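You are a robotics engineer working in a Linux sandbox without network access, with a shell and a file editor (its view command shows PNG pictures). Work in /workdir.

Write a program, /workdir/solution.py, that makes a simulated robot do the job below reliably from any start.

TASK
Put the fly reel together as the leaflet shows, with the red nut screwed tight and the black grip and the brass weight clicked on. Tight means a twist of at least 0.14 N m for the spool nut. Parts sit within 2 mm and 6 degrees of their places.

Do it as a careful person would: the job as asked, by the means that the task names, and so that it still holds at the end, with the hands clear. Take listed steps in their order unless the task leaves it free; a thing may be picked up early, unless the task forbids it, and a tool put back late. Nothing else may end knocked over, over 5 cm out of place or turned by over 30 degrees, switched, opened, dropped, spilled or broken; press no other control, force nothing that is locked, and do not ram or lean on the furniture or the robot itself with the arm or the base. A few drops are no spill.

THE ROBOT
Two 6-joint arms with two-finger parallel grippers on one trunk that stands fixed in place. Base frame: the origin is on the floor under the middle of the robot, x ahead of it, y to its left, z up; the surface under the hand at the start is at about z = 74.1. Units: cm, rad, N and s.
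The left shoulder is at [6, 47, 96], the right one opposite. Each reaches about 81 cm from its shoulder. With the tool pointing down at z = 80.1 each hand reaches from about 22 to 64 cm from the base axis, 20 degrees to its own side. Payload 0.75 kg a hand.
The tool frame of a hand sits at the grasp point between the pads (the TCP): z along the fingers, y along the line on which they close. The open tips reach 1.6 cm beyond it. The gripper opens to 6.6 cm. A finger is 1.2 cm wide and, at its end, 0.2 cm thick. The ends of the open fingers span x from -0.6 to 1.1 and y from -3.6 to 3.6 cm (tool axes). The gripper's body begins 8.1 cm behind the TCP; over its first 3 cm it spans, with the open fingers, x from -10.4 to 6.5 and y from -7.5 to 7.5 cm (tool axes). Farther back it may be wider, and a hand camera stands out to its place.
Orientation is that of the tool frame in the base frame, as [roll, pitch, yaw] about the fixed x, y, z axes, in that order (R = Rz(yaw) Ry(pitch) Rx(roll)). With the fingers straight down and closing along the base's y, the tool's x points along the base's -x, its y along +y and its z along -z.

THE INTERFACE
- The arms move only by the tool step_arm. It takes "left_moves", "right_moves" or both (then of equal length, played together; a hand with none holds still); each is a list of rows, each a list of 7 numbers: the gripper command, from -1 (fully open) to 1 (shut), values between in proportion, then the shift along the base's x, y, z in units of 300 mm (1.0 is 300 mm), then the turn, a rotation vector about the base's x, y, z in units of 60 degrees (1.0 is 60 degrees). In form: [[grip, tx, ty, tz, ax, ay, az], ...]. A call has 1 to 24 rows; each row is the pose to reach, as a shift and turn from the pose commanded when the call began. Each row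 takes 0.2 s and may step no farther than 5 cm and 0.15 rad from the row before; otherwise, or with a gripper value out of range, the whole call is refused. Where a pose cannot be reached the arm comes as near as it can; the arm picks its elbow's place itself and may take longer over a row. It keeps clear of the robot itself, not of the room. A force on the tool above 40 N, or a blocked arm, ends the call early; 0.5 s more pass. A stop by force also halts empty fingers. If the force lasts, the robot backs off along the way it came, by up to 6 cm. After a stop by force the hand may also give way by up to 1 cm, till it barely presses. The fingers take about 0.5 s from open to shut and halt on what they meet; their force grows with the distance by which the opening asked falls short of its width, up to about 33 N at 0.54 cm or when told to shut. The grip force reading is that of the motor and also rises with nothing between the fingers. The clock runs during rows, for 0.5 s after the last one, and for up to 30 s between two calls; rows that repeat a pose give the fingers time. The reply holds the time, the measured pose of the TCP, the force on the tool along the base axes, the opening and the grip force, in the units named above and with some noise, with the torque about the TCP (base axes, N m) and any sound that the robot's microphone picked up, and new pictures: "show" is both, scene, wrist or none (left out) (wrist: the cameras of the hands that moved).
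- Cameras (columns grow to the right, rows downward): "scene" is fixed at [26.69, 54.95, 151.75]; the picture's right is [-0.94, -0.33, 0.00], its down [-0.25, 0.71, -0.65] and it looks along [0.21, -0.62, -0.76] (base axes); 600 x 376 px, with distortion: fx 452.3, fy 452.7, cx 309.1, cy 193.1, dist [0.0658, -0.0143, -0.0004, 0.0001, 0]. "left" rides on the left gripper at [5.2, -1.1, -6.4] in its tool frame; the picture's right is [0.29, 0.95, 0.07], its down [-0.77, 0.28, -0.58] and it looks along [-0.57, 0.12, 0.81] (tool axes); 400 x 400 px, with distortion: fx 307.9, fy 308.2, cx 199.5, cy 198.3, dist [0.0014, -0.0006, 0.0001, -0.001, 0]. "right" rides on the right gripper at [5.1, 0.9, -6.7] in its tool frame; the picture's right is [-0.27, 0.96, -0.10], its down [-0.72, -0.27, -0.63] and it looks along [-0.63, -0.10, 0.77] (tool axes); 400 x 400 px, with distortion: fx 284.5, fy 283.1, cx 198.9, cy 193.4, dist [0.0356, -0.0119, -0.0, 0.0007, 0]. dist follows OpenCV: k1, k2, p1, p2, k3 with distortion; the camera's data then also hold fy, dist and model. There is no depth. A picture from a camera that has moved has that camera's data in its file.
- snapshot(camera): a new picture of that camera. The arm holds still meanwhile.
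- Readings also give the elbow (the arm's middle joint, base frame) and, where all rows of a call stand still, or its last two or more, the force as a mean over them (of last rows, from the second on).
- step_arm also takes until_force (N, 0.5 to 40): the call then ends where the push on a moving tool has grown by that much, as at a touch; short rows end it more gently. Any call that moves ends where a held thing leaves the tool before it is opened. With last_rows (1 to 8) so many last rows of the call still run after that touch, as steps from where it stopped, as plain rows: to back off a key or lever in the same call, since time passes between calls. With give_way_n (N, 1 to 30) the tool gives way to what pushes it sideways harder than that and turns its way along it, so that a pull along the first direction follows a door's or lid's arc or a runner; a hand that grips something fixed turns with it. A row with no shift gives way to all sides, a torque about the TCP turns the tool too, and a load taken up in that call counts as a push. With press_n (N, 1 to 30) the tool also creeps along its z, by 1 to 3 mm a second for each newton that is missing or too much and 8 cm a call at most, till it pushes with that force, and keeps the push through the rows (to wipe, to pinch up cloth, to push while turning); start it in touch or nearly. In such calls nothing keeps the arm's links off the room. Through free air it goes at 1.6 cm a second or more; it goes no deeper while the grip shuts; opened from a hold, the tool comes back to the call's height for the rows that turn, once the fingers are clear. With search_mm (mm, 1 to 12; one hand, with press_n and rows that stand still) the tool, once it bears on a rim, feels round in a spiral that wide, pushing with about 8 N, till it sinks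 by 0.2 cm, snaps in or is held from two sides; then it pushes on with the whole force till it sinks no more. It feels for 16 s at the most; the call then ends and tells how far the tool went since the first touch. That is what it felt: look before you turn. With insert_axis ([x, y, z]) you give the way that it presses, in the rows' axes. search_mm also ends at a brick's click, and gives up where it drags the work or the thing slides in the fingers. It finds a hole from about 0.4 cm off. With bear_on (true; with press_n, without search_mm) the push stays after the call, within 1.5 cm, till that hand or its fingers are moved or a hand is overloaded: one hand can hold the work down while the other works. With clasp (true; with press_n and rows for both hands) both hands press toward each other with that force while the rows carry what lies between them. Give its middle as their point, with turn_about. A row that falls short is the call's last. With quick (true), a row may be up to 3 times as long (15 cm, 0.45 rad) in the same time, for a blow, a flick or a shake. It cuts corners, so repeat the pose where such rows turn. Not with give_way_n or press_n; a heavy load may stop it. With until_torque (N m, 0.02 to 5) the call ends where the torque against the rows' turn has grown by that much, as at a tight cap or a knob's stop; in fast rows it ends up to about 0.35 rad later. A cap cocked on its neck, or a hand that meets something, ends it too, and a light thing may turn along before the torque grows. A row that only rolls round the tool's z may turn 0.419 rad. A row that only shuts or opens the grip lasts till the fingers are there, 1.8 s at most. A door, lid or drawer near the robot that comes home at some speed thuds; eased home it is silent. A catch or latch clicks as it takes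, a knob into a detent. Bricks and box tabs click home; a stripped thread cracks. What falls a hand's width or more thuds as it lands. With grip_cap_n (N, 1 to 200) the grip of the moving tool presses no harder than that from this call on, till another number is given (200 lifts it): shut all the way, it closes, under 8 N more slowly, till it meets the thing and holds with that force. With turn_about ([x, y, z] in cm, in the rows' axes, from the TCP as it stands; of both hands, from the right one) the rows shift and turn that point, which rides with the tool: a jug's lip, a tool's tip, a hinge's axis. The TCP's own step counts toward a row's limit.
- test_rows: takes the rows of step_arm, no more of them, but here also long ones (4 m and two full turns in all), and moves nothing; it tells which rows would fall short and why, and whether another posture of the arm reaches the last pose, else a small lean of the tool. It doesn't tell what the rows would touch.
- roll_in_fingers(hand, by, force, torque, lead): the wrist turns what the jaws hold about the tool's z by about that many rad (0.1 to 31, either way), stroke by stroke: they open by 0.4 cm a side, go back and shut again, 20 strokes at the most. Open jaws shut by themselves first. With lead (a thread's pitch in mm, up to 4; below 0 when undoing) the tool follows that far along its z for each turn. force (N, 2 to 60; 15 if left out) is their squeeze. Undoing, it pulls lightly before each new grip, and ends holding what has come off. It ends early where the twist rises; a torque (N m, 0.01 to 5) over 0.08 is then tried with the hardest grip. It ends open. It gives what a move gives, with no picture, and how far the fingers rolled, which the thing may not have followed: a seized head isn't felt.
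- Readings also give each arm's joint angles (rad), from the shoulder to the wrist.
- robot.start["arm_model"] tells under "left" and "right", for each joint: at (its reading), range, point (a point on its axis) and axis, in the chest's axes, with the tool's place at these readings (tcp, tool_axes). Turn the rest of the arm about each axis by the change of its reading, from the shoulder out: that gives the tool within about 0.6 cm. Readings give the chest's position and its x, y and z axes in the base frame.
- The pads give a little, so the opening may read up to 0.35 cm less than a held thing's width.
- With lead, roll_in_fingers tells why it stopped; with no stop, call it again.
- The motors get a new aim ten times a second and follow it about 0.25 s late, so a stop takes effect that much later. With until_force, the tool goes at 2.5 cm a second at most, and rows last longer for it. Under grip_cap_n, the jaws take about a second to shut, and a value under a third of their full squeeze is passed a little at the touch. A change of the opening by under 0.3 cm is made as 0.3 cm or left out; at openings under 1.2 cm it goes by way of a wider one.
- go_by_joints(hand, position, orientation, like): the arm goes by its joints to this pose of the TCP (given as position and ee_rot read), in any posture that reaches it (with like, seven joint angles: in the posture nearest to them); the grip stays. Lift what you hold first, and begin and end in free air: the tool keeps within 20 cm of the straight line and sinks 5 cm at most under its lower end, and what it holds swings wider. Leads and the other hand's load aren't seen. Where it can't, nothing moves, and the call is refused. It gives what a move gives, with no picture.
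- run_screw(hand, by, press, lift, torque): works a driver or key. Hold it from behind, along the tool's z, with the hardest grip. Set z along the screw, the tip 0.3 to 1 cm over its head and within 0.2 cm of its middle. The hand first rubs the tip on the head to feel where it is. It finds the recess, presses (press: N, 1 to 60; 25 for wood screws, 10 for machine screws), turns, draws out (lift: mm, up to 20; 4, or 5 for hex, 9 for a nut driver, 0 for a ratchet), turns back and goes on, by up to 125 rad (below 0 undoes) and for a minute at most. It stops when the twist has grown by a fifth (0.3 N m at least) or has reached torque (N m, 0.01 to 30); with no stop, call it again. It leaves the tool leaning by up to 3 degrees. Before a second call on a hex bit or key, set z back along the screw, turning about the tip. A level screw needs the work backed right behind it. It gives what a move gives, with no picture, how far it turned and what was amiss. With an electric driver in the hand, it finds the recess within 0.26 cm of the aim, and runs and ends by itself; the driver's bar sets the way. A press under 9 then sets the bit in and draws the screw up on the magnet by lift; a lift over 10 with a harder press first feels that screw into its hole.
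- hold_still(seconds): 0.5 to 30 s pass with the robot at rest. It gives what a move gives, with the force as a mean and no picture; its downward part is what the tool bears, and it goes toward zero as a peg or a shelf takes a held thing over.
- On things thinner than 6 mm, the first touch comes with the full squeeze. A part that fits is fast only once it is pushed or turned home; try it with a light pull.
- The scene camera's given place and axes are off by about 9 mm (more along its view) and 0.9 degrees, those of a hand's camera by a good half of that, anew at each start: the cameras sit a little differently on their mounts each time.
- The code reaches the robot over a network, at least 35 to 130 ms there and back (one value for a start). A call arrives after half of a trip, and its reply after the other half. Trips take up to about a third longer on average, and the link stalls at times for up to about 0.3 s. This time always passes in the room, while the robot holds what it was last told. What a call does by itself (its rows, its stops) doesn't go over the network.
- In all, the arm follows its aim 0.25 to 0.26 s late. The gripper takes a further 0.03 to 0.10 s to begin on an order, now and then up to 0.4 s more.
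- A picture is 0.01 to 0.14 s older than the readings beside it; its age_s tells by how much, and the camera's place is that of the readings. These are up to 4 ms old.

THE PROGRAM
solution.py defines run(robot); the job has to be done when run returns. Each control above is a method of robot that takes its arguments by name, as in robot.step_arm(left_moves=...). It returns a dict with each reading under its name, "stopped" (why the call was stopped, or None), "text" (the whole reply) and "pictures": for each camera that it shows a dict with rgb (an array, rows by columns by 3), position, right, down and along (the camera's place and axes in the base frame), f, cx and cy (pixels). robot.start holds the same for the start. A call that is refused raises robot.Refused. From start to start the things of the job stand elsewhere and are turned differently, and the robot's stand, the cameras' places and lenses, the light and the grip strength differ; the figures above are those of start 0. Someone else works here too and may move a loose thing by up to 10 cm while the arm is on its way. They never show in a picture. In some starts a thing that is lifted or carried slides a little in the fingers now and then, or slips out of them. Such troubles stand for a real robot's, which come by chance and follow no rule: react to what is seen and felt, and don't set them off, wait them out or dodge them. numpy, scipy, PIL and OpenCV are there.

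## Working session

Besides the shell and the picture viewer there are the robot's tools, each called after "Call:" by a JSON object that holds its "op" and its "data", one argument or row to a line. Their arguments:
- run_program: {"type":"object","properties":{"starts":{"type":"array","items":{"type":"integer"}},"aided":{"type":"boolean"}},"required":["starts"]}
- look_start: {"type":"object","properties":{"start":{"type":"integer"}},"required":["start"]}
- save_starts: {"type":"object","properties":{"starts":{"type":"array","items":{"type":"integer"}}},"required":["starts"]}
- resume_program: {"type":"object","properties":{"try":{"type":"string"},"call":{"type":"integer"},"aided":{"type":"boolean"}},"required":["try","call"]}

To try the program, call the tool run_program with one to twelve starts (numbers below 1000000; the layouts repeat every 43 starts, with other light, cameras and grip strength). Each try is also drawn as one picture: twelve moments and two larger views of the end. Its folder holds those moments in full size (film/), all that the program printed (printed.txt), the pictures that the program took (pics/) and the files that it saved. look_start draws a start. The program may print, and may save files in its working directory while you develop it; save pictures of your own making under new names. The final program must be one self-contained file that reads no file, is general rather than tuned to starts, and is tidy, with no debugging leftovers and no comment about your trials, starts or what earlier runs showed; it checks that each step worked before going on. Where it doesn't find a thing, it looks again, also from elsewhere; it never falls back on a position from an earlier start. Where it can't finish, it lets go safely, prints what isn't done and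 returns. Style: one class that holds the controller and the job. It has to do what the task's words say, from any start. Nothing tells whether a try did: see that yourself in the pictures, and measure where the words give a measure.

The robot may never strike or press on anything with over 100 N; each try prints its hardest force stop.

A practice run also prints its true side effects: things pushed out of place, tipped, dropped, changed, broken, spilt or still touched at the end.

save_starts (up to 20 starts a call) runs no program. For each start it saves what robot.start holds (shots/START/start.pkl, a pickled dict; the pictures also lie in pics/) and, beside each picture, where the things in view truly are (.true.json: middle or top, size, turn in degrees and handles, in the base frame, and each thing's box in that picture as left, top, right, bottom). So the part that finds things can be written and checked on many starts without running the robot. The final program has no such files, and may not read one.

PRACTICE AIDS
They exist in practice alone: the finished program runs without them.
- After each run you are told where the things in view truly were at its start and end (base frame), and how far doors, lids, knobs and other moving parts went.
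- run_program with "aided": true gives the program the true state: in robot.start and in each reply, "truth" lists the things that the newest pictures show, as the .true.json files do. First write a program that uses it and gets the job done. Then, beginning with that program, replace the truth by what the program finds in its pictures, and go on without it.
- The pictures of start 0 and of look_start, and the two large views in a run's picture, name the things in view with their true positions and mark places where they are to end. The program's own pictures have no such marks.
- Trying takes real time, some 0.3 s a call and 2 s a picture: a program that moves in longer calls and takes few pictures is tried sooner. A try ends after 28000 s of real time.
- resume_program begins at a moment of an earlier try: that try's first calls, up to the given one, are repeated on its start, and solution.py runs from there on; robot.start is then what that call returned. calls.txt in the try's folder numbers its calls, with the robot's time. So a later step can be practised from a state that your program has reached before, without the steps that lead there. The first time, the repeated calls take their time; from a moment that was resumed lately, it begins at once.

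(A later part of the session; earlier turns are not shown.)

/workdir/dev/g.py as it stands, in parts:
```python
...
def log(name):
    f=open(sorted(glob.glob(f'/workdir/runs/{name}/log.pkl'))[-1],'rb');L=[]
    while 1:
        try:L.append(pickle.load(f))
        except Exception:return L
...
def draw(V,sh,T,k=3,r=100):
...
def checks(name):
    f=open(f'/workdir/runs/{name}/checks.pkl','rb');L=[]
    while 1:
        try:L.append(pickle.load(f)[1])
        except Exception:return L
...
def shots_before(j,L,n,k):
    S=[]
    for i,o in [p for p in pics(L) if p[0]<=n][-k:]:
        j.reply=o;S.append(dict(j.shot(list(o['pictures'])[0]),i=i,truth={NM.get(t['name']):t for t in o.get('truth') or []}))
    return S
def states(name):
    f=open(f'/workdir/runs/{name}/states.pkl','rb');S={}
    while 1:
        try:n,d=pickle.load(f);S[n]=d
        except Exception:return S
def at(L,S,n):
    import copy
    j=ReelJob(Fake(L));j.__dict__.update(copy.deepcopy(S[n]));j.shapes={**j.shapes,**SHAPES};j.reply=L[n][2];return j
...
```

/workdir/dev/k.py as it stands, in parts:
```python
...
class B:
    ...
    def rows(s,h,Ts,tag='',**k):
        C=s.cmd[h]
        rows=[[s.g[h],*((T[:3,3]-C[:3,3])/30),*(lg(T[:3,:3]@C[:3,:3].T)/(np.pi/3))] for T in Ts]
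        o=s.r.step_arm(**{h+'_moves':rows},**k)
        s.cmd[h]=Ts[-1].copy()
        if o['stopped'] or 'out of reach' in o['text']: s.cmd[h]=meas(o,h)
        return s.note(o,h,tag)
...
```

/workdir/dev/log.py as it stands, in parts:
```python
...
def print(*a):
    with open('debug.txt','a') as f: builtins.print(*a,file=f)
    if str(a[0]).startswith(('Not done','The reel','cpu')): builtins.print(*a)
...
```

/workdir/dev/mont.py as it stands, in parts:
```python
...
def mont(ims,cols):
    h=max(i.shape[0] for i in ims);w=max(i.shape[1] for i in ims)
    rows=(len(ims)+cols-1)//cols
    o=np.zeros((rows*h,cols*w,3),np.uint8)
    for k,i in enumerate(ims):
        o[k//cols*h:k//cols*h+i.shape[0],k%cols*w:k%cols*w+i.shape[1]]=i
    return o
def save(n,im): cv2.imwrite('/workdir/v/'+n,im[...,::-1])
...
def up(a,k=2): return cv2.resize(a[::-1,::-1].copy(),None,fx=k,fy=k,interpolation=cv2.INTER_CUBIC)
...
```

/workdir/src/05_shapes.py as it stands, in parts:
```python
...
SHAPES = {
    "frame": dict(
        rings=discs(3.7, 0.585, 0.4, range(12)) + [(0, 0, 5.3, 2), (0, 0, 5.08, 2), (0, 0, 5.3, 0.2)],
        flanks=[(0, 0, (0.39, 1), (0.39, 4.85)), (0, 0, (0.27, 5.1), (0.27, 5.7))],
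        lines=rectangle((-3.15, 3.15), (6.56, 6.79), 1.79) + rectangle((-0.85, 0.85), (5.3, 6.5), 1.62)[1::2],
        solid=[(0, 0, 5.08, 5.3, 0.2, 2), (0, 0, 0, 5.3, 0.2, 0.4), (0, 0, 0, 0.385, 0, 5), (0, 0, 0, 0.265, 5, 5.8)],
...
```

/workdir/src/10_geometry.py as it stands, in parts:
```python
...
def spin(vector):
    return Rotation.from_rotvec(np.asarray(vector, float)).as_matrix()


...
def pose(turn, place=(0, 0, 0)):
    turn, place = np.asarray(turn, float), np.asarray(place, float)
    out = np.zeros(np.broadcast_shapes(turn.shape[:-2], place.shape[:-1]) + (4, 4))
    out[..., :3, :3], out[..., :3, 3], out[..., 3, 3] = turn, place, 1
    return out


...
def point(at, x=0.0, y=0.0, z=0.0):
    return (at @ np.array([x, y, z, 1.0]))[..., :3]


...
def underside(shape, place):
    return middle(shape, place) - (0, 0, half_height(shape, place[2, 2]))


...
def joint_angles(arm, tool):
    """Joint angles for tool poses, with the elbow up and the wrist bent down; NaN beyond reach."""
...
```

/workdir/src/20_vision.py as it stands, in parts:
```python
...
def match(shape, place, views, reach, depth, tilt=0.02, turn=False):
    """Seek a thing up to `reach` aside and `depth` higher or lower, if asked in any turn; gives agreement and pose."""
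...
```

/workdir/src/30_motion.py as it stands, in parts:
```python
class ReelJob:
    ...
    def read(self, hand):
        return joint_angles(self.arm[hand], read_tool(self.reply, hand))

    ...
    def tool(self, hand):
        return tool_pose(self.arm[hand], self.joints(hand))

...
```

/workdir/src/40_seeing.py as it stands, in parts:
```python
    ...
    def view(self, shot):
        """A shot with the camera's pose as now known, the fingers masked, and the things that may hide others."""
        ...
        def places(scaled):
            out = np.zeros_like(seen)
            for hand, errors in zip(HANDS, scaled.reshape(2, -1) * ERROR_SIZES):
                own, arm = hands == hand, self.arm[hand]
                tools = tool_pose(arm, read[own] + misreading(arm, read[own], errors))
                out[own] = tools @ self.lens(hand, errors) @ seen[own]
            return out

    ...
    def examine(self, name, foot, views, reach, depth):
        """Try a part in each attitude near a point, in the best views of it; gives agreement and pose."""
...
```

```bash
cd /workdir && cat src/20_vision.py; grep -n -A60 '===== weight' runs/029_start20/debug.txt | grep -v lower | cut -c1-200 | head -70
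```

```text
# ---------------------------------------------------------------- outlines in pictures

def project(view, points):
    """Pixels of points given in the camera's axes."""
    depth = np.maximum(points[..., 2], 0.3)
    x, y = np.clip(points[..., 0] / depth, -1.3, 1.3), np.clip(points[..., 1] / depth, -1.3, 1.3)
    k1, k2, p1, p2, k3 = view["dist"]
    r = x * x + y * y
    gain = 1 + r * (k1 + r * (k2 + r * k3))
    return np.stack([view["f"] * (x * gain + 2 * p1 * x * y + p2 * (r + 2 * x * x)) + view["cx"],
                     view["fy"] * (y * gain + p1 * (r + 2 * y * y) + 2 * p2 * x * y) + view["cy"]], -1)


def sight_lines(view, pixels):
    lens = np.array([[view["f"], 0, view["cx"]], [0, view["fy"], view["cy"]], [0, 0, 1.0]])
    flat = cv2.undistortPoints(np.asarray(pixels, float).reshape(-1, 1, 2), lens, np.array(view["dist"], float))
    return np.c_[flat[:, 0], np.ones(len(flat))]


def at_pixels(image, pixels):
    return image[tuple((pixels[..., 1 - i] + 0.5).astype(int).clip(0, image.shape[i] - 1) for i in (0, 1))]


def edge_field(image, blur, floor):
    """Edge direction as a doubled angle, with a strength that levels off at one and is low for soft shading."""
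    fine, coarse = (cv2.GaussianBlur(image, (0, 0), size * blur) for size in (1, 2.5))
    slope, shading = (cv2.Sobel(smooth, -1, 1, 0) + 1j * cv2.Sobel(smooth, -1, 0, 1) for smooth in (fine, coarse))
    field = (slope ** 2).sum(2) + 1e-6
    sharp = ((slope - shading) * slope.conj()).real.sum(2).clip(0) / np.abs(field) ** 0.5 * 20 / (coarse.mean(2) + 60)
    return (field / np.abs(field) * sharp ** 2 / (sharp ** 2 + floor ** 2)).astype(np.complex64)


def prepared(rgb):
    """What the work on edges needs of a picture."""
    image = cv2.GaussianBlur(rgb.astype(np.float32), (0, 0), 0.6)
    grain = np.median(norm(np.diff(image, axis=0), axis=2)) + 0.1
    return dict(image=image, field=edge_field(image, 1.2, 1.3), grain=grain)


def suited(views, shape, place):
    """For a toothed part, the views made so coarse that its rim shows as a smooth one."""
    def coarse(view):
        size = np.rint(np.multiply(view["clear"].shape[::-1], min(norm(point(view["camera"] - place)) / 34, 1)))
        scale, size = size[0] / view["clear"].shape[1], tuple(size.astype(int).tolist())
        rgb, clear = (cv2.resize(view[key].astype(np.float32), size, interpolation=cv2.INTER_AREA)
                      for key in ("rgb", "clear"))
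        view = dict(view, **prepared(rgb), clear=clear > 0.99, f=view["f"] * scale, fy=view["fy"] * scale,
                    cx=(view["cx"] + 0.5) * scale - 0.5, cy=(view["cy"] + 0.5) * scale - 0.5)
        return dict(view, field=view["field"] * view["clear"])

    return [coarse(view) for view in views] if shape.get("toothed") else views


def blocked(points, eye, tubes):
    """Whether the line from each point to the eye passes through one of the tubes."""
    out = np.zeros(len(points), bool)
    way = eye - points
    climb = np.where(np.abs(way[:, 2]) < 1e-6, 1e-6, way[:, 2])
    for x, y, inner, outer, foot, top in tubes:
        ends = np.sort([(foot + 0.02 - points[:, 2]) / climb, (top - 0.02 - points[:, 2]) / climb], axis=0)
        first, last = np.clip(ends, 0, 1)
        start = points[:, :2] - (x, y)
        closest = -(start * way[:, :2]).sum(1) / ((way[:, :2] ** 2).sum(1) + 1e-9)
        near, *far = (norm(start + way[:, :2] * t[:, None], axis=1)
                      for t in (np.clip(closest, first, last), first, last))
        out |= (last > first) & (near < outer - 0.01) & (np.maximum(*far) > inner + 0.01)
    return out


def outline(shape, eye, step):
    """Points and tangents of the edges that show from the eye, all in the part's own axes."""
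    points, tangents, lines = [], [], list(shape.get("lines", ()))

    def ring(x, y, radius, z, slopes=None):
        axes = about(2, np.linspace(0, 2 * np.pi, max(10, int(2 * np.pi * radius / step)), endpoint=False))
        if slopes:
            ahead = axes[..., 0] @ (eye - (x, y, z)) - radius
            below, above = (rise * ahead - run * (eye[2] - z) for run, rise in slopes)
            axes = axes[below * above < 0]
        points.append((x, y, z) + radius * axes[..., 0])
        tangents.append(axes[..., 1])

    for x, y, radius, z in shape.get("rings", ()):
        ring(x, y, radius, z)
    for x, y, *profile in shape.get("flanks", ()):
        away, slopes = eye[:2] - (x, y), np.diff(profile, axis=0).tolist()
        for i, (run, rise) in enumerate(slopes):
            radius, z = profile[i]
            if i:
                ring(x, y, radius, z, slopes[i - 1:i + 1])
            grazing = (radius + run / rise * (eye[2] - z)) / (norm(away) + 1e-6)
            for angle in heading(away) + np.arccos([grazing] * 2) * (-1, 1) if abs(grazing) < 1 else ():
                lines.append([(x + r * np.cos(angle), y + r * np.sin(angle), z) for r, z in profile[i:i + 2]])
    for start, end in np.array(lines, float):
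        count = int(norm(np.cross(end - start, eye - start)) / norm(eye - start) / step) + 1
        points.append(start + np.outer(np.arange(count) + 0.5, end - start) / count)
        tangents.append(np.tile((end - start) / norm(end - start), (count, 1)))
    points, tangents = np.vstack(points), np.vstack(tangents)
    shown = ~blocked(points, eye, shape.get("solid", ()))
    return points[shown], tangents[shown]


def trace(view, shape, place, spacing=2.5):
    """The outline of a thing in a view: its points in the room, pixels, normals, and the share in sight."""
    eye, seen = point(view["camera"]), inv(view["camera"]) @ place
    own, tangents = outline(shape, point(inv(seen)), spacing * norm(point(seen)) / view["f"])
    points, pixels = carry(place, own), project(view, carry(seen, own))
    along = project(view, carry(seen, own + 0.01 * tangents)) - pixels
    normals = along[:, ::-1] * (1, -1) / (norm(along, axis=1)[:, None] + 1e-9)
    clear = at_pixels(view["clear"], pixels)
    for other, spot in view["around"]:
        if other is not shape and clear.any() and norm(point(spot - place)) < 20:
            clear &= ~blocked(carry(inv(spot), points), point(inv(spot), *eye), other["solid"])
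    return points[clear], pixels[clear], normals[clear], clear.sum() / max(len(clear), 1)


def agreement(view, pixels, normals):
    """How well the picture's edges run along an outline, from 0 for not at all to 1."""
    return (at_pixels(view["field"], pixels) @ (normals @ (1, -1j)) ** 2).real / (len(normals) + 2)


def nearest_edges(view, pixels, normals, reach):
    """For each pixel the best colour edge across it, and how distinct that is, from 0 to 1."""
    steps = np.arange(-reach - 3.5, reach + 3.51, 0.5)
    spots = (pixels[:, None] + normals[:, None] * steps[:, None]).astype(np.float32)
    along = (normals[:, None, ::-1] * (1, -1)).astype(np.float32)
    colours = sum(cv2.remap(view["image"], spots + side * along, None, cv2.INTER_CUBIC,
                            borderMode=cv2.BORDER_REPLICATE) for side in (-1, 0, 1)) / 3
    slope = (norm(colours[:, 7:-5] - colours[:, 5:-7], axis=2) - norm(colours[:, 12:] - colours[:, :-12], axis=2) / 7).clip(0)
    before, peak, after = slope[:, :-2], slope[:, 1:-1], slope[:, 2:]
    distinct = (peak >= np.maximum(before, after)) * peak ** 2 / (peak ** 2 + (2.3 * view["grain"]) ** 2)
    merit = distinct * peak ** 0.4 / (1 + (steps[7:-7] / reach) ** 2)
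    best = (np.arange(len(pixels)), merit.argmax(1))
    bend = np.minimum(before[best] - 2 * peak[best] + after[best], -1e-6)
    offset = steps[7:-7][best[1]] + 0.25 * (before[best] - after[best]) / bend
    return pixels + normals * offset[:, None], distinct[best]


def refine(shape, place, views, doubt, axes=np.eye(3), reaches=(5, 3, 2, 1.5)):
    """Fit a pose to the edges in the views; doubt is its spread along and about the given axes."""
    moved, prior = np.zeros(6), np.diag(1 / np.square(doubt))
    pivot = pose(axes, middle(shape, place))
    for reach in reaches:
        matches, trust = [], []
        for view in views:
            points, pixels, normals, _ = trace(view, shape, pivot @ nudge(moved) @ inv(pivot) @ place)
            if len(points):
                edges, distinct = nearest_edges(view, pixels, normals, reach)
                matches.append((view, carry(inv(pivot @ nudge(moved)), points), edges, normals))
                trust += list(0.3 * distinct ** 2)
        for _ in range(4 if matches else 0):
            trials = pivot @ np.array([nudge(moved + step) for step in 1e-4 * np.eye(7, 6)])
            misses = np.hstack([((project(view, carry(inv(view["camera"]) @ trials, points)) - edges) * normals).sum(-1)
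                                for view, points, edges, normals in matches])
            slopes = (misses[:6] - misses[6]) / 1e-4
            weighted = trust * slopes / (1 + (misses[6] / (0.35 * reach)) ** 2)
            moved -= np.linalg.solve(weighted @ slopes.T + prior, weighted @ misses[6] + prior @ moved)
    return pivot @ nudge(moved) @ inv(pivot) @ place


def slide(shape, place, views, offsets=np.zeros((1, 3))):
    """The best agreement of a thing's outline with the views over some shifts, and the pose that has it."""
    total, shares = np.zeros(len(offsets)), 0.02
    for view in views:
        points, pixels, normals, share = trace(view, shape, place)
        few = slice(None, None, len(points) // max(160, 30000 // len(offsets)) + 1)
        moves = project(view, carry(inv(view["camera"]), points[few] + 0.01 * np.eye(3)[:, None])) - pixels[few]
        total += share * agreement(view, pixels[few] + np.tensordot(100 * offsets, moves, 1), normals[few])
        shares += share
    return total.max() / shares, shift(*offsets[total.argmax()]) @ place


def match(shape, place, views, reach, depth, tilt=0.02, turn=False):
    """Seek a thing up to `reach` aside and `depth` higher or lower, if asked in any turn; gives agreement and pose."""
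    views = suited(views, shape, place)
    rays = [point(view["camera"]) - middle(shape, place) for view in views]
    step, ray = 0.006 * norm(rays, axis=1).min(), np.mean(rays, axis=0)
    offsets = grid(spread(reach, step), spread(reach, step), spread(depth, 0.4)) @ [(1, 0, 0), (0, 1, 0), ray / ray[2]]
    doubt = (0.5, 0.5, depth + 0.008, tilt, tilt, 0.2)
    twins = 2 if lying(place) else 12 if turn and "through" not in shape else 0
    yaws = np.arange(0, 2 * np.pi / twins, 0.131) if twins else [0]
    rough = [slide(shape, start, views, offsets) for start in turned(place, about(2, yaws), middle(shape, place))]
    rough.sort(key=lambda fit: -fit[0])
    place = best_of(slide(shape, refine(shape, start, views, doubt), views) for _, start in rough[:2])[1]
    if lying(place):
        alike = [refine(shape, turned(place, about(2, np.pi), middle(shape, place)), views, doubt)]
    else:
        alike = [place @ pose(about(2, 2 * np.pi * i / twins)) for i in range(1, twins)]
    place = max([place, *alike], key=lambda twin: evidence(shape, twin, views))
    return slide(shape, refine(shape, place, views, doubt, reaches=(3, 2, 1.5)), views)


def evidence(shape, place, views):
    """How much more of a thing's outline the views show than chance would."""
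    traces = [(view, *trace(view, shape, place)[1:]) for view in views]
    return sum(share * (agreement(view, pixels, normals) - 0.2) for view, pixels, normals, share in traces)


def tint(place, radius, views):
    """The colour along a circle, as log(red / green) and log(green / blue)."""
    circle = carry(place, about(2, np.arange(12) * np.pi / 6) @ (radius, 0, 0))
    pixels = [at_pixels(view["image"], project(view, carry(inv(view["camera"]), circle))) for view in views]
    return np.median(-np.diff(np.log(np.vstack(pixels) + 8), axis=1), axis=0)


def off_colour(name, place, views):
    colour = tint(place @ shift(z=0.55 * SHAPES[name]["height"]), 0.5 * SHAPES[name]["radius"], views)
    return norm(colour - np.clip(colour, *TINTS[name]))


def attitudes(shape, foot):
    """The poses in which a part can rest on a point, each with its rarity: upright, on its head, on its side."""
    tall = shape["height"] > 2 * shape["radius"]
    poses = [(0.1 * tall, shift(*foot))]
    if not shape.get("through", True):
        poses.append((0.3, shift(*foot) @ pose(about(0, np.pi), (0, 0, shape["height"]))))
    if shape["radius"] < 1.5:
        profile = shape["flanks"][0][2:]
        (thin, _), (thick, at) = profile[0], max(profile)
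        axis = about(1, np.pi / 2 - (thick - thin) / max(at, 1))
        poses.append((0.1 - 0.1 * tall, shift(*foot) @ pose(axis, (-shape["height"] / 2, 0, thin))))
    return poses


def print_marks(views):
    """Points in the room for small marks that two views both show."""
    finder, found, points = cv2.SIFT_create(500), [], [np.zeros((0, 3))]
    for view in views:
        marks, looks = finder.detectAndCompute(np.ascontiguousarray(view["rgb"][..., 1]), view["clear"].astype(np.uint8))
        if len(marks) > 5:
            rays = sight_lines(view, [mark.pt for mark in marks]) @ view["camera"][:3, :3].T
            found.append((point(view["camera"]), rays / norm(rays, axis=1)[:, None], looks))
    for (eye, rays, looks), (other_eye, other_rays, other_looks) in itertools.combinations(found, 2):
        pairs = [(one.queryIdx, one.trainIdx) for one, two in cv2.BFMatcher().knnMatch(looks, other_looks, k=2)
                 if one.distance < 0.7 * two.distance]
        if pairs:
            ray, other = (side[list(index)] for side, index in zip((rays, other_rays), zip(*pairs)))
            across = np.cross(ray, other)
            sine = norm(across, axis=1) + 1e-9
            length = (np.cross(other_eye - eye, other) * across).sum(1) / sine ** 2
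            good = (sine > 0.12) & (length > 5) & (np.abs(across @ (other_eye - eye)) < 0.4 * sine)
            points.append((eye + length[:, None] * ray)[good])
    return np.vstack(points)


def top_view(views, z):
    """Colours and edges of the level plane at a height, and where it shows, as maps of the cells of AREA."""
    def cast(view, cells):
        eye, local = point(view["camera"]), carry(inv(view["camera"]), np.insert(cells, 2, z, axis=2))
        pixels = project(view, local.astype(np.float32)).astype(np.float32)
        shown = at_pixels(view["clear"], pixels) & (local[..., 2] > 5)
        shown &= cells[..., 0] + (eye[0] - cells[..., 0]) * (TRUNK_TOP - z) / (eye[2] - z) > TRUNK_FRONT
        return pixels, shown, ((eye[2] - z) / norm(local, axis=-1)) ** 4

    size = AREA.shape[:2]
    colours, total = np.full((*size, 3), 0.02, np.float32), np.full(size, 1e-4, np.float32)
    field = np.zeros(size, np.complex64)
    for view in views:
        extent = np.nonzero(cast(view, AREA[::8, ::8])[1])
        if len(extent[0]):
            part = tuple(slice(max(8 * cells.min() - 16, 0), 8 * cells.max() + 16) for cells in extent)
            pixels, shown, weight = cast(view, AREA[part])
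            weight *= cv2.erode(shown.astype(np.float32), np.ones((7, 7)))
            image = cv2.remap(view["image"], pixels, None, cv2.INTER_LINEAR)
            colours[part] += weight[..., None] * image
            field[part] += weight * edge_field(image, 1.0, 1.8)
            total[part] += weight
    return colours / total[..., None], field / (total + 0.03), total > 0.01


def echo(field, points, tangents, blur):
    """For each cell of a map, how well its edges run along a flat outline that is set down there."""
    cells = np.rint(points[:, :2] / CELL).astype(int)
    size = np.abs(cells).max()
    stamp = np.zeros((2 * size + 1,) * 2, complex)
    np.add.at(stamp, tuple(cells.T[::-1] + size), -(tangents[:, 0] + 1j * tangents[:, 1]) ** 2 / len(cells))
    total = sum(cv2.filter2D(part(field).astype(np.float32), -1, part(stamp).astype(np.float32),
                             borderType=cv2.BORDER_CONSTANT) for part in (np.real, np.imag))
    return cv2.GaussianBlur(total, (0, 0), blur / CELL)


def peaks(scores, count):
    """The highest local maxima of a map, as (score, x and y)."""
    tops = scores >= cv2.dilate(scores, np.ones((17, 17)))
    best = np.argsort(-scores[tops])[:count]
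    return list(zip(scores[tops][best], AREA[tops][best]))


def greenest(views, z):
    """Where the green frame stands on a level, by its colour alone."""
    red, green, blue = np.moveaxis(top_view(views, z + 0.8)[0], -1, 0)
    share = np.clip((green - np.maximum(red, (red + blue) / 2)) / (green + 10) - 0.15, 0, 0.15) * (blue > 0.8 * red)
    return shift(*peaks(cv2.GaussianBlur(share, (0, 0), 3 / CELL), 1)[0][1], z)


def likeness(name, colours, field, shown):
    """For each cell of a top view, how much it looks like the middle of a part."""
    radius, circle = SHAPES[name]["radius"], about(2, np.arange(100) * np.pi / 50)
    colour = -np.diff(np.log(cv2.GaussianBlur(colours, (0, 0), 0.35 * radius / CELL) + 8), axis=2)
    scores = echo(field, radius * circle[..., 0], circle[..., 1], 0.12)
    if name == "grip":
        dark = cv2.morphologyEx(np.log(colours.mean(2) + 8), cv2.MORPH_BLACKHAT, np.ones((25, 25)))
        dark = cv2.morphologyEx(dark.clip(0, 1), cv2.MORPH_TOPHAT, np.ones((25, 25)))
        dark *= cv2.erode(shown.astype(np.uint8), np.ones((9, 9)), borderValue=0)
        scores = 0.5 * scores + cv2.GaussianBlur(dark, (0, 0), 0.5 / CELL)
    return scores - norm(colour - np.clip(colour, *TINTS[name]), axis=2)


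def pins_told_apart(place, views):
    """The spool's pose with the yellower pin, the brass one, on its -x side."""
    return max(place, place @ pose(about(2, np.pi)), key=lambda twin: tint(twin @ shift(-3.6, 0, 2.4), 0.5, views)[1])

370:456 ===== weight t 922.30 cpu 91.07
371-459 locate weight 0.83 | TRUE weight [-0.36  0.55 -0.36] tilt 1/0
372-459 plan weight inf left [57.08 -6.45 74.94] [-0.01 -0.   -1.  ] [35.16 -0.48 79.68] [ 0.  0. -1.]
373-459 move weight 2.97 right [57.09 -6.59 74.93] [ 0.36  0.21 -0.91] [ 47.37 -14.48  75.36] [ 0.43  0.   -0.9 ]
374-460 track weight 0.88 [1.] [-0.04 -0.02  0.  ] | TRUE weight [-0.4   0.53 -0.36] tilt 1/0
375-461 track weight 0.87 [1. 1.] [-0.    0.01  0.  ] | TRUE weight [-0.4   0.54 -0.36] tilt 1/0
376-462 track weight 0.83 [1. 1.] [0.01 0.03 0.  ] | TRUE weight [-0.39  0.57 -0.36] tilt 1/0
377-464 pick [-0.09 -0.1  -0.15]
378-465 grasp weight 1.30 28.10
379-467 inspect weight [ 0.75  0.65 -0.12  0.3 ] [0.01 0.01 0.01] [ 0.01 -0.   -0.01] | TRUE weight [-0.26  0.45 -0.39] tilt 0/1
382-475 locate weight 0.52 | TRUE weight [-0.26  0.58  0.84] tilt 1/0
383-475 plan weight 2.05 right [ 47.77 -14.78  76.44] [-0.   -0.01 -1.  ] [34.89 -0.76 79.68] [ 0. -0. -1.]
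384-476 track weight 0.69 [1.] [ 0.18  0.31 -0.  ] | TRUE weight [-0.08  0.88  0.84] tilt 1/0
385-477 track weight 0.55 [1. 1.] [ 0.03  0.04 -0.  ] | TRUE weight [-0.05  0.92  0.84] tilt 1/0
386-478 track weight 0.29 [1. 1.] [ 0.08  0.17 -0.  ] | TRUE weight [0.03 1.09 0.84] tilt 1/0
387-Setback: the weight is not where it was.
388-484 track spool 0.84 [0.87 0.82] [ 0.02  0.01 -0.05] | TRUE spool [-0.42  0.43 -0.34] tilt 0/0 dyaw 1
389-486 locate weight 0.40 | TRUE weight [-0.27  0.58  0.93] tilt 0/0
390-486 plan weight 1.89 right [ 47.83 -14.8   76.53] [ 0. -0. -1.] [34.9  -0.75 79.63] [ 0. -0. -1.]
391-487 track weight 0.67 [1.] [ 0.1   0.38 -0.  ] | TRUE weight [-0.17  0.96  0.93] tilt 0/0
392-488 track weight 0.53 [1. 1.] [ 0.05  0.05 -0.  ] | TRUE weight [-0.12  1.01  0.93] tilt 0/0
393-489 track weight 0.38 [1. 1.] [ 0.16  0.11 -0.  ] | TRUE weight [0.05 1.12 0.93] tilt 0/0
394-490 pick [-0.04 -0.05  0.06]
395-491 grasp weight 0.00 22.20
396-Setback: the fingers missed the weight.
397-495 track spool 0.83 [0.89 0.83] [-0.03 -0.03  0.1 ] | TRUE spool [-0.45  0.4  -0.24] tilt 0/0 dyaw 1
398-497 locate weight 0.58 | TRUE weight [-0.22  0.61  0.66] tilt 1/0
399-497 plan weight 2.18 right [ 48.1  -14.28  76.26] [-0.01 -0.01 -1.  ] [35.01 -0.26 79.73] [ 0.  0. -1.]
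400-498 track weight 0.69 [1.] [-0.45 -0.15 -0.  ] | TRUE weight [-0.67  0.46  0.66] tilt 1/0
401-499 track weight 0.65 [1. 1.] [ 0.   -0.01 -0.  ] | TRUE weight [-0.66  0.45  0.66] tilt 1/0
402-500 track weight 0.45 [1. 1.] [-0.13 -0.09 -0.  ] | TRUE weight [-0.8   0.36  0.66] tilt 1/0
403-502 pick [-0.05 -0.07  0.07]
404-503 grasp weight 0.00 22.10
405-Setback: the fingers missed the weight.
406-509 track spool 0.85 [0.9  0.82] [ 0.02  0.02 -0.07] | TRUE spool [-0.43  0.42 -0.31] tilt 0/0 dyaw 1
407-511 locate weight 0.79 | TRUE weight [-0.28  0.58 -0.43] tilt 1/0
408-511 plan weight 2.28 right [ 47.97 -14.26  75.17] [-0.01 -0.01 -1.  ] [35.05 -0.24 79.66] [ 0.  0. -1.]
409-512 track weight 0.79 [1.] [-0.01 -0.    0.  ] | TRUE weight [-0.29  0.58 -0.43] tilt 1/0
410-513 track weight 0.79 [1. 1.] [-0.01  0.01 -0.  ] | TRUE weight [-0.3   0.59 -0.43] tilt 1/0
411-514 track weight 0.75 [1. 1.] [0.02 0.02 0.  ] | TRUE weight [-0.28  0.61 -0.43] tilt 1/0
412-514 pick [-0.03  0.02  0.03]
413-515 grasp weight 1.28 27.80
414-517 inspect weight [0.73 0.63 0.5  0.28] [ 0.03 -0.01  0.02] [-0.05  0.03  0.  ] | TRUE weight [-0.41  0.45 -0.41] tilt 0/1
415-517 track spool 0.86 [0.38] [-0.04  0.03  0.01] | TRUE spool [-0.47  0.45 -0.3 ] tilt 0/0 dyaw 1
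416-518 inspect weight [0.67 0.57 0.42 0.23] [ 0.01 -0.    0.  ] [-0.07  0.02  0.  ] | TRUE weight [-0.37  0.42 -0.4 ] tilt 0/1
417-518 track spool 0.83 [0.27] [ 0.01 -0.04 -0.05] | TRUE spool [-0.46  0.41 -0.35] tilt 0/0 dyaw 1
421-523 press 7.00 [-0.06  0.03 -0.08] [-4.4 -5.3  7.5]
422-524 press 11.00 [-0.06  0.09 -0.18] [ 4.3  7.7 16.2]
423-525 press 15.00 [-0.09  0.02 -0.35] [ 5.3 11.3 16.1]
424-   # 526 ['heard: snap']
425-526 press 19.00 [-0.1  -0.02 -0.5 ] [-1.4 -1.9 18.5]
426-532 track spool 0.80 [0.7  0.56 0.65] [-0.   -0.09  0.02] | TRUE spool [-0.46  0.42 -0.33] tilt 0/1 dyaw 0
427-532 gauge weight 0.66 [ 0.01 -0.07 -0.14] [-0.45 -0.14] [0.64 0.7  0.65] | TRUE weight [-0.57  0.41 -0.43] tilt 0/1
428-532 ===== true_up t 1074.50 cpu 102.42
429-535 track spool 0.83 [0.81 0.81 0.7 ] [ 0.03 -0.02  0.02] | TRUE spool [-0.43  0.41 -0.3 ] tilt 1/1 dyaw -179
430-535 foot 1.93 | TRUE frame [-0.38  0.36 -0.25] tilt 0/0 dyaw 1
```

```bash
cd /workdir/dev && cat > w1.py <<'EOF'
from g import *
R='029_start20';L=log(R);S=states(R);C=checks(R);ims=[]
for n in 475,486,497,511:
    j=at(L,S,n);sh=SHAPES['weight'];known=j.places['weight']
    V=[j.view(s) for s in shots_before(j,L,n,2)]
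    print(n,'known',point(known),'level',j.level,[ (point(v['camera'])-point(known)) for v in V])
    sc,P=j.examine('weight',underside(sh,known),V,1.2,.5);print(sc,point(P))
    ims+=draw(V,sh,P,4,70)
    f=underside(sh,known);f[2]=j.level
    sc,P=j.examine('weight',f,V,1.2,.5);print(sc,point(P))
    ims+=draw(V,sh,P,4,70)
mont(ims,4,'/workdir/v/s.png') if 0 else None
import inspect as I;print(I.getsource(sys.modules['mont']))
pickle.dump(ims,open('/tmp/ims.pkl','wb'))
EOF
python w1.py; sed -n 379,382p ../runs/029_start20/debug.txt
```

```text
475 known [ 47.79 -14.52  74.23] level 73.2924616349553 [array([ 1.53,  0.77, 17.69]), array([-6.32,  8.05, 14.38])]
0.5192483289392749 [ 47.83 -14.53  74.44]
0.8169363501473151 [ 47.78 -14.56  73.2 ]
486 known [ 48.04 -14.19  74.44] level 73.2924616349553 [array([ 1.09,  1.41, 17.69]), array([-9.32,  3.9 , 14.33])]
0.39683789212059273 [ 47.83 -14.52  74.53]
0.8224901950463797 [ 47.81 -14.56  73.27]
497 known [ 48.14 -13.98  74.53] level 73.2924616349553 [array([ 1.43,  1.1 , 17.52]), array([-7.76,  1.54, 15.87])]
0.5775995726396815 [ 47.88 -14.5   74.26]
0.8152957716235175 [ 47.78 -14.54  73.2 ]
511 known [ 47.3  -14.75  74.26] level 73.2924616349553 [array([ 2.32, -5.24, 16.57]), array([-5.53, -1.15, 17.31])]
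0.7858976971169765 [ 47.81 -14.52  73.17]
0.7846509867313459 [ 47.81 -14.52  73.17]
import pickle,sys,numpy as np,cv2
def load(s): return pickle.load(open(f'/workdir/shots/{s}/start.pkl','rb'))
def mont(ims,cols):
    h=max(i.shape[0] for i in ims);w=max(i.shape[1] for i in ims)
    rows=(len(ims)+cols-1)//cols
    o=np.zeros((rows*h,cols*w,3),np.uint8)
    for k,i in enumerate(ims):
        o[k//cols*h:k//cols*h+i.shape[0],k%cols*w:k%cols*w+i.shape[1]]=i
    return o
def save(n,im): cv2.imwrite('/workdir/v/'+n,im[...,::-1])
if __name__=='__main__':
    save('sc_a.png',mont([load(s)['pictures']['scene']['rgb'] for s in range(0,12)],3))
    save('l_a.png',mont([load(s)['pictures'][c]['rgb'] for s in range(0,10) for c in ('right','left')],4))
def up(a,k=2): return cv2.resize(a[::-1,::-1].copy(),None,fx=k,fy=k,interpolation=cv2.INTER_CUBIC)
def pic(o): return list(o['pictures'].values())[0]
def lab(im,t):
    im=np.ascontiguousarray(im).copy();cv2.putText(im,str(t),(3,14),0,.45,(255,255,0),1,cv2.LINE_AA);return im

467 inspect weight [ 0.75  0.65 -0.12  0.3 ] [0.01 0.01 0.01] [ 0.01 -0.   -0.01] | TRUE weight [-0.26  0.45 -0.39] tilt 0/1
469 lower 1.94 [0.1  0.04 0.19] [-0.7 -1.3  4. ]
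470 lower 1.72 [ 0.09 -0.    0.25] [0.1 0.  5.9]
475 locate weight 0.52 | TRUE weight [-0.26  0.58  0.84] tilt 1/0
```

```bash
cd /workdir/dev && cat > l1.py <<'EOF'
from g import *
import re
for d in sorted(glob.glob('/workdir/runs/02[89]*/debug.txt')):
    R=d.split('/')[-2];L=log(R);rows=[]
    for l in open(d):
        m=re.match(r'(\d+) lower (\S+) \[(.*?)\] \[(.*?)\]',l)
        if m:rows.append((int(m[1]),float(m[2]),float(m[3].split()[2]),float(m[4].split()[2])))
    G=[]
    for r in rows:
        if G and r[0]==G[-1][-1][0]+1:G[-1].append(r)
        else:G.append([r])
    for g in G:
        st=L[g[0][0]][3];who=st[st.index('lower')-1]
        if who==sys.argv[1] and g[-1][1]>0.01:print(R[:3],R[9:],g[0][0],'step',g[-1][1],' '.join('%.2f/%.0f'%r[2:] for r in g[-5:]))
EOF
python l1.py set_down
```

```text
028 11 404 step 0.84 -0.19/4 -0.06/-4 0.00/5 0.20/6 0.42/6
028 11 424 step 0.61 -0.07/4 0.02/6 0.11/5 0.26/5 0.46/9
028 11 472 step 0.44 -0.12/4 0.04/4 0.28/4 0.33/5 0.55/7
028 12 53 step 0.84 -0.19/3 -0.21/-2 0.07/2 0.14/3 0.32/8
028 12 144 step 0.83 0.14/4 0.13/1 0.19/4 0.08/4 0.27/6
028 12 459 step 0.85 0.01/1 -0.04/6 0.03/8 0.24/8 0.45/12
028 13 58 step 0.63 0.24/1 0.13/3 0.09/4 0.30/5 0.49/14
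028 13 152 step 0.64 -0.06/3 -0.13/3 0.08/-2 0.23/8 0.45/8
028 13 426 step 0.81 -0.05/4 -0.14/6 -0.09/5 0.08/8 0.28/11
028 15 75 step 0.83 0.10/2 0.27/3 0.01/4 0.22/5 0.37/7
028 15 165 step 0.84 0.14/4 0.11/-0 -0.01/6 0.19/9 0.39/14
028 15 267 step 0.79 0.10/4 -0.08/5 -0.01/5 0.20/4 0.38/8
028 15 467 step 0.88 -0.00/4 -0.12/5 -0.05/4 0.10/7 0.31/11
028 15 520 step 0.6 -0.16/4 0.07/-1 0.17/5 0.26/4 0.45/10
028 17 75 step 0.81 -0.12/3 0.13/2 0.07/3 0.19/5 0.39/7
028 17 253 step 1.06 -0.08/3 0.02/4 -0.13/4 0.04/7 0.26/10
028 17 480 step 0.99 0.00/3 0.10/3 -0.02/5 0.09/8 0.29/10
028 17 502 step 0.82 -0.03/6 -0.04/7 -0.00/9 0.20/12 0.41/16
028 32 136 step 0.65 -0.06/3 0.13/2 0.03/4 0.25/3 0.43/8
028 32 491 step 0.84 -0.04/3 0.04/1 0.07/5 0.28/6
028 32 509 step 0.83 -0.09/4 -0.04/2 0.01/6 0.19/6 0.39/11
028 32 555 step 0.83 -0.17/4 0.05/-1 0.03/6 0.23/8 0.42/8
028 38 57 step 0.62 -0.12/3 -0.08/2 0.14/3 0.07/5 0.28/6
028 38 78 step 0.82 0.17/2 0.16/4 0.11/5 0.31/5 0.54/3
028 38 137 step 0.64 -0.10/4 -0.07/1 0.14/3 0.35/6 0.55/10
028 38 194 step 0.8 0.16/1 -0.04/3 0.14/3 0.32/1 0.47/4
028 38 303 step 0.64 -0.02/4 0.04/4 -0.03/4 0.09/6 0.28/8
028 38 493 step 0.61 0.31/4 0.19/4 0.05/5 0.21/6 0.40/9
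028 4 57 step 0.65 -0.18/2 0.01/-1 0.18/4 0.40/5 0.60/11
028 4 113 step 1.93 0.19/7 0.42/12
028 4 205 step 1.02 0.16/2 0.26/4 0.33/8
028 4 478 step 0.6 -0.03/-5 -0.16/5 0.03/6 0.21/8 0.41/9
028 6 60 step 0.59 -0.27/2 0.08/1 0.09/2 0.28/5 0.48/7
028 6 161 step 0.86 -0.00/3 0.03/4 0.06/4 0.06/7 0.26/12
028 6 432 step 0.86 0.08/5 0.01/5 0.06/5 0.22/6 0.42/14
028 6 482 step 0.87 0.08/0 0.31/4 0.19/4 0.20/4 0.25/6
028 8 57 step 0.63 0.04/0 0.17/4 -0.00/4 0.20/8 0.41/8
028 8 148 step 0.85 0.23/4 -0.03/3 0.18/3 0.09/5 0.30/7
028 8 471 step 0.86 -0.04/3 -0.23/4 -0.02/-3 0.09/10 0.28/16
028 9 56 step 0.81 -0.19/3 0.08/1 0.21/5 0.39/10
028 9 227 step 0.86 -0.06/4 -0.05/4 0.10/3 0.10/6 0.31/11
028 9 413 step 0.6 0.02/5 0.06/-2 0.21/1 0.39/4 0.57/8
028 9 435 step 0.82 -0.20/4 -0.04/1 0.03/6 0.24/12 0.44/15
028 9 479 step 0.64 -0.06/4 0.04/4 -0.02/6 0.26/4 0.43/6
029 16 55 step 0.6 -0.03/-2 -0.08/3 0.06/5 0.24/7 0.44/10
029 16 144 step 0.6 0.07/1 0.11/3 0.12/5 0.32/4 0.51/9
029 16 249 step 0.87 -0.15/5 0.03/4 -0.04/3 0.17/6 0.38/10
029 16 477 step 1.0 -0.13/3 0.01/2 0.18/7 0.38/9
029 16 496 step 0.81 -0.15/4 0.04/3 0.02/10 0.21/10 0.41/13
029 16 542 step 0.85 -0.08/3 0.00/4 -0.01/4 0.12/4 0.33/7
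029 18 58 step 0.64 -0.02/4 0.13/2 0.08/4 0.28/4 0.47/12
029 18 155 step 1.01 0.21/3 0.05/4 -0.02/5 0.18/3 0.37/10
029 18 439 step 0.66 -0.16/5 0.06/2 0.03/8 0.24/12 0.43/16
029 19 54 step 0.65 0.03/2 0.23/3 0.07/3 0.19/2 0.34/8
029 19 258 step 0.84 0.10/2 -0.05/6 0.17/3 0.10/7 0.30/9
029 19 441 step 0.86 0.07/4 0.11/4 0.10/5 0.19/8 0.39/12
029 19 462 step 1.03 0.07/4 -0.06/4 -0.04/4 0.06/6 0.25/10
029 19 508 step 0.86 -0.10/4 -0.05/4 0.16/1 0.25/9 0.43/9
029 20 59 step 0.62 -0.22/2 0.00/-3 0.15/4 0.24/8 0.45/8
029 20 151 step 0.8 0.35/2 0.11/3 0.18/4 0.20/4 0.40/8
029 20 420 step 0.84 -0.01/5 -0.06/5 0.10/4 0.15/11 0.34/11
029 20 469 step 1.72 0.19/4 0.25/6
029 21 161 step 0.41 0.10/0 0.24/3 0.15/4 0.32/3 0.52/7
029 21 448 step 0.63 -0.02/4 0.19/4 0.11/5 0.08/6 0.30/7
029 21 468 step 0.63 -0.10/6 -0.16/5 -0.07/6 0.13/11 0.33/15
029 23 137 step 0.88 -0.10/4 0.08/-2 0.25/4 0.44/10
029 23 408 step 0.85 -0.13/6 -0.09/6 0.00/5 0.20/11 0.40/16
029 24 375 step 0.6 0.17/4 0.15/4 -0.08/3 0.12/1 0.34/6
029 24 397 step 0.6 -0.16/4 0.06/2 0.00/3 0.08/5 0.27/7
029 26 135 step 0.82 -0.30/5 -0.04/-3 0.02/3 0.15/4 0.26/8
029 26 407 step 0.83 -0.04/3 0.15/1 0.03/8 0.24/10 0.45/13
029 27 55 step 0.41 -0.07/3 0.12/3 0.10/5 0.30/4 0.47/10
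029 27 150 step 0.61 0.18/3 0.20/3 0.20/4 0.24/4 0.34/9
029 27 255 step 0.65 0.10/5 0.07/4 0.04/4 0.11/5 0.30/13
029 27 439 step 0.65 0.21/4 0.06/4 0.24/5 0.13/7 0.32/9
029 27 459 step 1.19 0.27/4 -0.13/5 0.20/2 0.41/2
029 27 512 step 0.6 -0.15/5 0.10/5 -0.09/5 0.10/10 0.30/12
029 29 84 step 0.87 -0.10/3 0.13/1 0.19/6 0.39/7
029 29 177 step 0.82 -0.08/4 0.07/5 -0.11/5 0.12/6 0.31/9
029 29 442 step 1.01 -0.00/4 -0.09/4 -0.12/6 0.06/14 0.27/20
```

```bash
cd /workdir && awk '$1>=95 && $1<=140' runs/028_start4/debug.txt | cut -c1-190 | head -40; echo; grep -n -B12 -A14 'something keeps' runs/029_start29/debug.txt | cut -c1-190
```

```text
96 lower 5.36 [0.11 0.07 0.29] [-5.5 -8.2  4.9]
97 lower 5.06 [0.16 0.1  0.59] [-7.3 -5.8  8.5]
99 lower 5.36 [0.04 0.03 0.29] [-8.7 -8.1  8.3]
101 lower 4.86 [-0.08 -0.11 -0.09] [-9.  -9.5  4.3]
102 lower 4.57 [0.05 0.03 0.19] [-6.3 -6.6  6.7]
103 lower 4.29 [0.09 0.08 0.47] [-1.1  0.  10.6]
104 track frame 0.80 [0.56] [ 0.38  0.01 -0.02] | TRUE frame [ 0.04  0.02 -0.03] tilt 0/0 dyaw -0
105 track frame 0.80 [0.57] [-0.01 -0.01 -0.46] | TRUE frame [ 0.01  0.01 -0.02] tilt 0/0 dyaw -0
111 inspect washer 0.46 0.46 [-0.01  0.01  0.02] [-0.41  0.34  0.2 ] | TRUE washer [-0.42  0.04  0.51] tilt 1/6
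113 lower 2.14 [0.13 0.16 0.19] [ 0.7 -1.7  6.7]
114 lower 1.93 [0.25 0.22 0.42] [-2.5 -5.4 12.4]
120 track frame 0.81 [1. 1.] [ 0.01  0.01 -0.03] | TRUE frame [ 0.05  0.03 -0.06] tilt 0/0 dyaw 1
120 station 3.47 3.47
122 locate washer 0.91 | TRUE washer [ 0.12 -0.07 -0.09] tilt 0/0
122 plan washer 2.66 right [ 35.49 -18.13  75.96] [ 0. -0. -1.] [ 45.57 -12.8   76.89] [ 0. -0. -1.]
123 track washer 0.94 [1.] [-0.02  0.01  0.  ] | TRUE washer [ 0.1  -0.05 -0.09] tilt 0/0
124 track washer 0.94 [1. 1.] [-0.01 -0.02  0.  ] | TRUE washer [ 0.1  -0.07 -0.09] tilt 0/0
125 track washer 0.91 [1. 1.] [-0.01 -0.    0.  ] | TRUE washer [ 0.09 -0.08 -0.09] tilt 0/0
127 pick [0.07 0.05 0.24]
128 grasp washer 4.38 30.80
130 inspect washer 0.79 0.79 [ 0.03  0.02 -0.04] [ 0.04 -0.18  0.  ] | TRUE washer [ 0.15 -0.05 -0.08] tilt 0/0
130 track frame 0.81 [0.55] [ 0.03 -0.02  0.04] | TRUE frame [ 0.08  0.01 -0.01] tilt 0/0 dyaw 1
131 inspect washer 0.79 0.79 [ 0.01 -0.   -0.02] [-0.17 -0.03  0.  ] | TRUE washer [ 0.12 -0.03  0.  ] tilt 0/0
131 track frame 0.83 [0.52] [-0.01 -0.01 -0.02] | TRUE frame [ 0.07 -0.   -0.03] tilt 0/0 dyaw 1
133 lower 5.24 [0.08 0.1  0.09] [-2.4 -1.4  2.8]
134 lower 4.95 [0.04 0.05 0.  ] [3.7 2.6 3.9]
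135 lower 4.66 [ 0.04  0.05 -0.04] [2.4 3.7 4.8]
136 lower 4.37 [-0.07 -0.04 -0.1 ] [6.1 5.9 2. ]
137 lower 4.08 [-0.05 -0.03 -0.07] [-12.7 -11.5   1.3]
138 lower 3.78 [0.06 0.06 0.04] [-3.6 -3.5  3.3]
139 lower 3.49 [ 0.    0.03 -0.15] [-9.6 -7.2  2.7]
140 lower 3.20 [0.07 0.08 0.1 ] [6.9 6.1 1.7]

35-65 bearing [[0.83, 0.66, 51.94, 1.13, 75.24, 1.0], [0.76, 0.66, 51.91, 1.12, 75.29, 1.0]]
36-65 | TRUE bearing [-0.16  0.53 -0.06] tilt 1/0
37-65 grip [[0.69, 0.55, 28.69, -27.29, 75.44, 0.06], [0.57, 0.34, 28.22, -27.21, 75.28, 0.07], [0.52, 0.29, 50.79, 1.15, 76.12, 1.0]]
38-65 | TRUE grip [ 0.19  0.21 -0.06] tilt 86/86
39-65 survey 17.14 16 | TRUE frame [-0.15  0.64 -0.14] tilt 0/0 dyaw 0
40-65 ===== washer t 179.00 cpu 42.66
41-65 station 7.12 1.68
42-65 move frame 2.35 right [41.2  -0.96 79.79] [ 0.11  0.18 -0.98] [37.58 -6.15 79.73] [ 0.11  0.19 -0.98]
43-66 track frame 0.78 [0.69] [-0.03 -0.01  0.03] | TRUE frame [-0.18  0.62 -0.11] tilt 0/0 dyaw 0
44-67 track frame 0.81 [0.68 0.62] [ 0. -0.  0.] | TRUE frame [-0.17  0.62 -0.11] tilt 0/0 dyaw 0
45-68 track frame 0.84 [0.62 0.55] [ 0.01  0.01 -0.02] | TRUE frame [-0.17  0.63 -0.13] tilt 0/0 dyaw 0
46-70 pick [0.14 0.13 0.46]
47:Setback: something keeps the fingers from the frame.
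48-74 track frame 0.82 [1.   0.97] [ 0.02 -0.02 -0.02] | TRUE frame [-0.15  0.61 -0.16] tilt 0/0 dyaw 0
49-74 station 7.11 1.68
50-74 move frame 2.43 right [40.66 -1.14 79.65] [ 0.21  0.06 -0.98] [37.05 -6.28 79.61] [ 0.21  0.06 -0.98]
51-76 track frame 0.78 [0.66] [-0.01  0.01 -0.  ] | TRUE frame [-0.16  0.63 -0.16] tilt 0/0 dyaw 0
52-77 track frame 0.80 [0.66 0.59] [-0.01  0.01  0.04] | TRUE frame [-0.17  0.63 -0.12] tilt 0/0 dyaw 0
53-78 track frame 0.86 [0.59 0.54] [-0.   -0.    0.01] | TRUE frame [-0.17  0.63 -0.11] tilt 0/0 dyaw 0
54-79 pick [ 0.09 -0.01 -0.03]
55-80 grasp frame 0.70 33.00
56-82 inspect frame [0.82 0.72 0.73 0.77] [-0.02 -0.01  0.02] [-0.04  0.13 -0.01] | TRUE frame [-0.09  0.54 -0.16] tilt 1/0 dyaw 0
57-84 lower 1.53 [ 0.1  -0.01 -0.1 ] [3.  3.  2.8]
58-85 lower 1.31 [0.08 0.04 0.13] [1.2 1.5 0.8]
59-86 lower 1.09 [0.07 0.06 0.19] [ 0.3 -1.4  5.9]
60-87 lower 0.87 [0.07 0.06 0.39] [-4.7 -7.2  6.9]
61-92 track frame 0.78 [1. 1.] [-0.   -0.01 -0.01] | TRUE frame [-0.05  0.6  -0.15] tilt 0/0 dyaw 0
```

```bash
cd /workdir/dev && cat > w2.py <<'EOF'
from g import *
R='029_start29';L=log(R);S=states(R)
j=at(L,S,68)
for n in range(66,72):
    j.reply=L[n][2];k=L[n][1];print(n,L[n][3][-4:-1],point(j.tool('right')),j.reply['right_contact_force'],j.read('right').round(4)*100,np.array(k.get('right_moves',[[0]*7]))[-1,1:4]*30)
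j=at(L,S,68);V=[j.view(s) for s in shots_before(j,L,68,1)]
save('s.png',up(V[0]['rgb']))
EOF
python w2.py; grep -h ' pick \[' ../runs/02[89]*/debug.txt | python -c "
import sys,numpy as np
a=np.array([[float(x) for x in l.split('[')[1].strip(']\n').split()] for l in sys.stdin]);print(len(a),a.mean(0),a.std(0),np.sort(np.linalg.norm(a,axis=1))[-12:])"
```

```text
66 ['pick', 'travel', 'follow'] [40.69 -2.03 85.54] [-7.8, -11.0, 0.8] [ 89.44  70.99 118.74   1.89 105.3   -7.53] [  2.49  14.98 -10.55]
67 ['pick', 'line', 'follow'] [40.98 -1.5  82.21] [-9.1, -11.9, 2.4] [ 89.4   77.81 117.78   2.71  99.49  -7.72] [ 0.41  0.66 -3.38]
68 ['pick', 'line', 'follow'] [41.26 -1.07 79.72] [-11.3, -14.4, 2.5] [ 89.47  83.68 115.38   2.78  96.22  -7.96] [ 0.3   0.48 -2.44]
69 ['pick', 'line', 'follow'] [41.34 -0.83 80.23] [-10.0, -13.5, 0.4] [ 89.62  83.74 113.41   2.76  98.13  -7.95] [0.   0.12 0.95]
70 ['pick', 'line', 'follow'] [41.33 -0.84 80.25] [6.6, 6.7, 2.0] [ 89.63  83.72 113.36   2.74  98.3   -7.94] [-0.07 -0.22 -0.07]
71 ['run', 'attempt', 'let_go'] [41.33 -0.83 80.25] [4.9, 5.5, 0.7] [ 89.64  83.75 113.3    2.74  98.33  -7.93] [0 0 0]
230 [ 0.00843478 -0.00465217 -0.02586957] [0.06277761 0.06031519 0.07675982] [0.22383029 0.22561028 0.22671568 0.23280893 0.23345235 0.24515301
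 0.25317978 0.25495098 0.25514702 0.2634388  0.31953091 0.49809638]
```

```bash
cd /workdir/dev && cat > w2.py <<'EOF'
from g import *
R='029_start29';L=log(R);S=states(R)
j=at(L,S,67);A=j.aim['right']
for n in range(67,71):
    j.reply=L[n][2];k=L[n][1];r=np.array(k['right_moves'])[-1]
    A=pose(spin(r[4:]*np.pi/3)@A[:3,:3],A[:3,3]+30*r[1:4])
    print(n,joint_angles(j.arm['right'],A)*100,j.read('right')*100,np.array(j.reply['right_joint angles'])*100,len(k['right_moves']))
    print(j.reply['text'][-300:] if n==69 else '')
EOF
python w2.py
```

```text
67 [ 89.63  77.39 115.89   2.89  99.66  -8.1 ] [ 89.4   77.81 117.78   2.71  99.49  -7.72] [ 89.4  77.8   0.  117.8   2.6  99.5  -7.9] 6

68 [ 89.82  83.11 113.64   2.65  96.18  -8.06] [ 89.47  83.68 115.38   2.78  96.22  -7.96] [ 89.5  83.6   0.  115.5   2.6  96.2  -8. ] 5

69 [ 89.99  81.45 113.58   2.48  97.07  -7.96] [ 89.62  83.74 113.41   2.76  98.13  -7.95] [ 89.5  83.6   0.  113.4   2.6  98.3  -8. ] 1
 2.7
right_gripper_force: 0.0
right_joint angles: [0.895, 0.836, 0.0, 1.134, 0.026, 0.983, -0.08]
right_elbow: [22.4, -26.49, 111.69]
right joints allow a turn about the tool's z of: [3.142, -2.967]
chest position: [-0.01, -0.02, 95.99]
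chest axes: [[1.0, 0.0, 0.0], [0.0, 1.0, 0.0], [0.0, 0.0, 1.0]]
70 [ 89.83  80.76 115.18   2.52  96.17  -7.97] [ 89.63  83.72 113.36   2.74  98.3   -7.94] [ 89.5  83.6   0.  113.4   2.6  98.3  -8. ] 1
```

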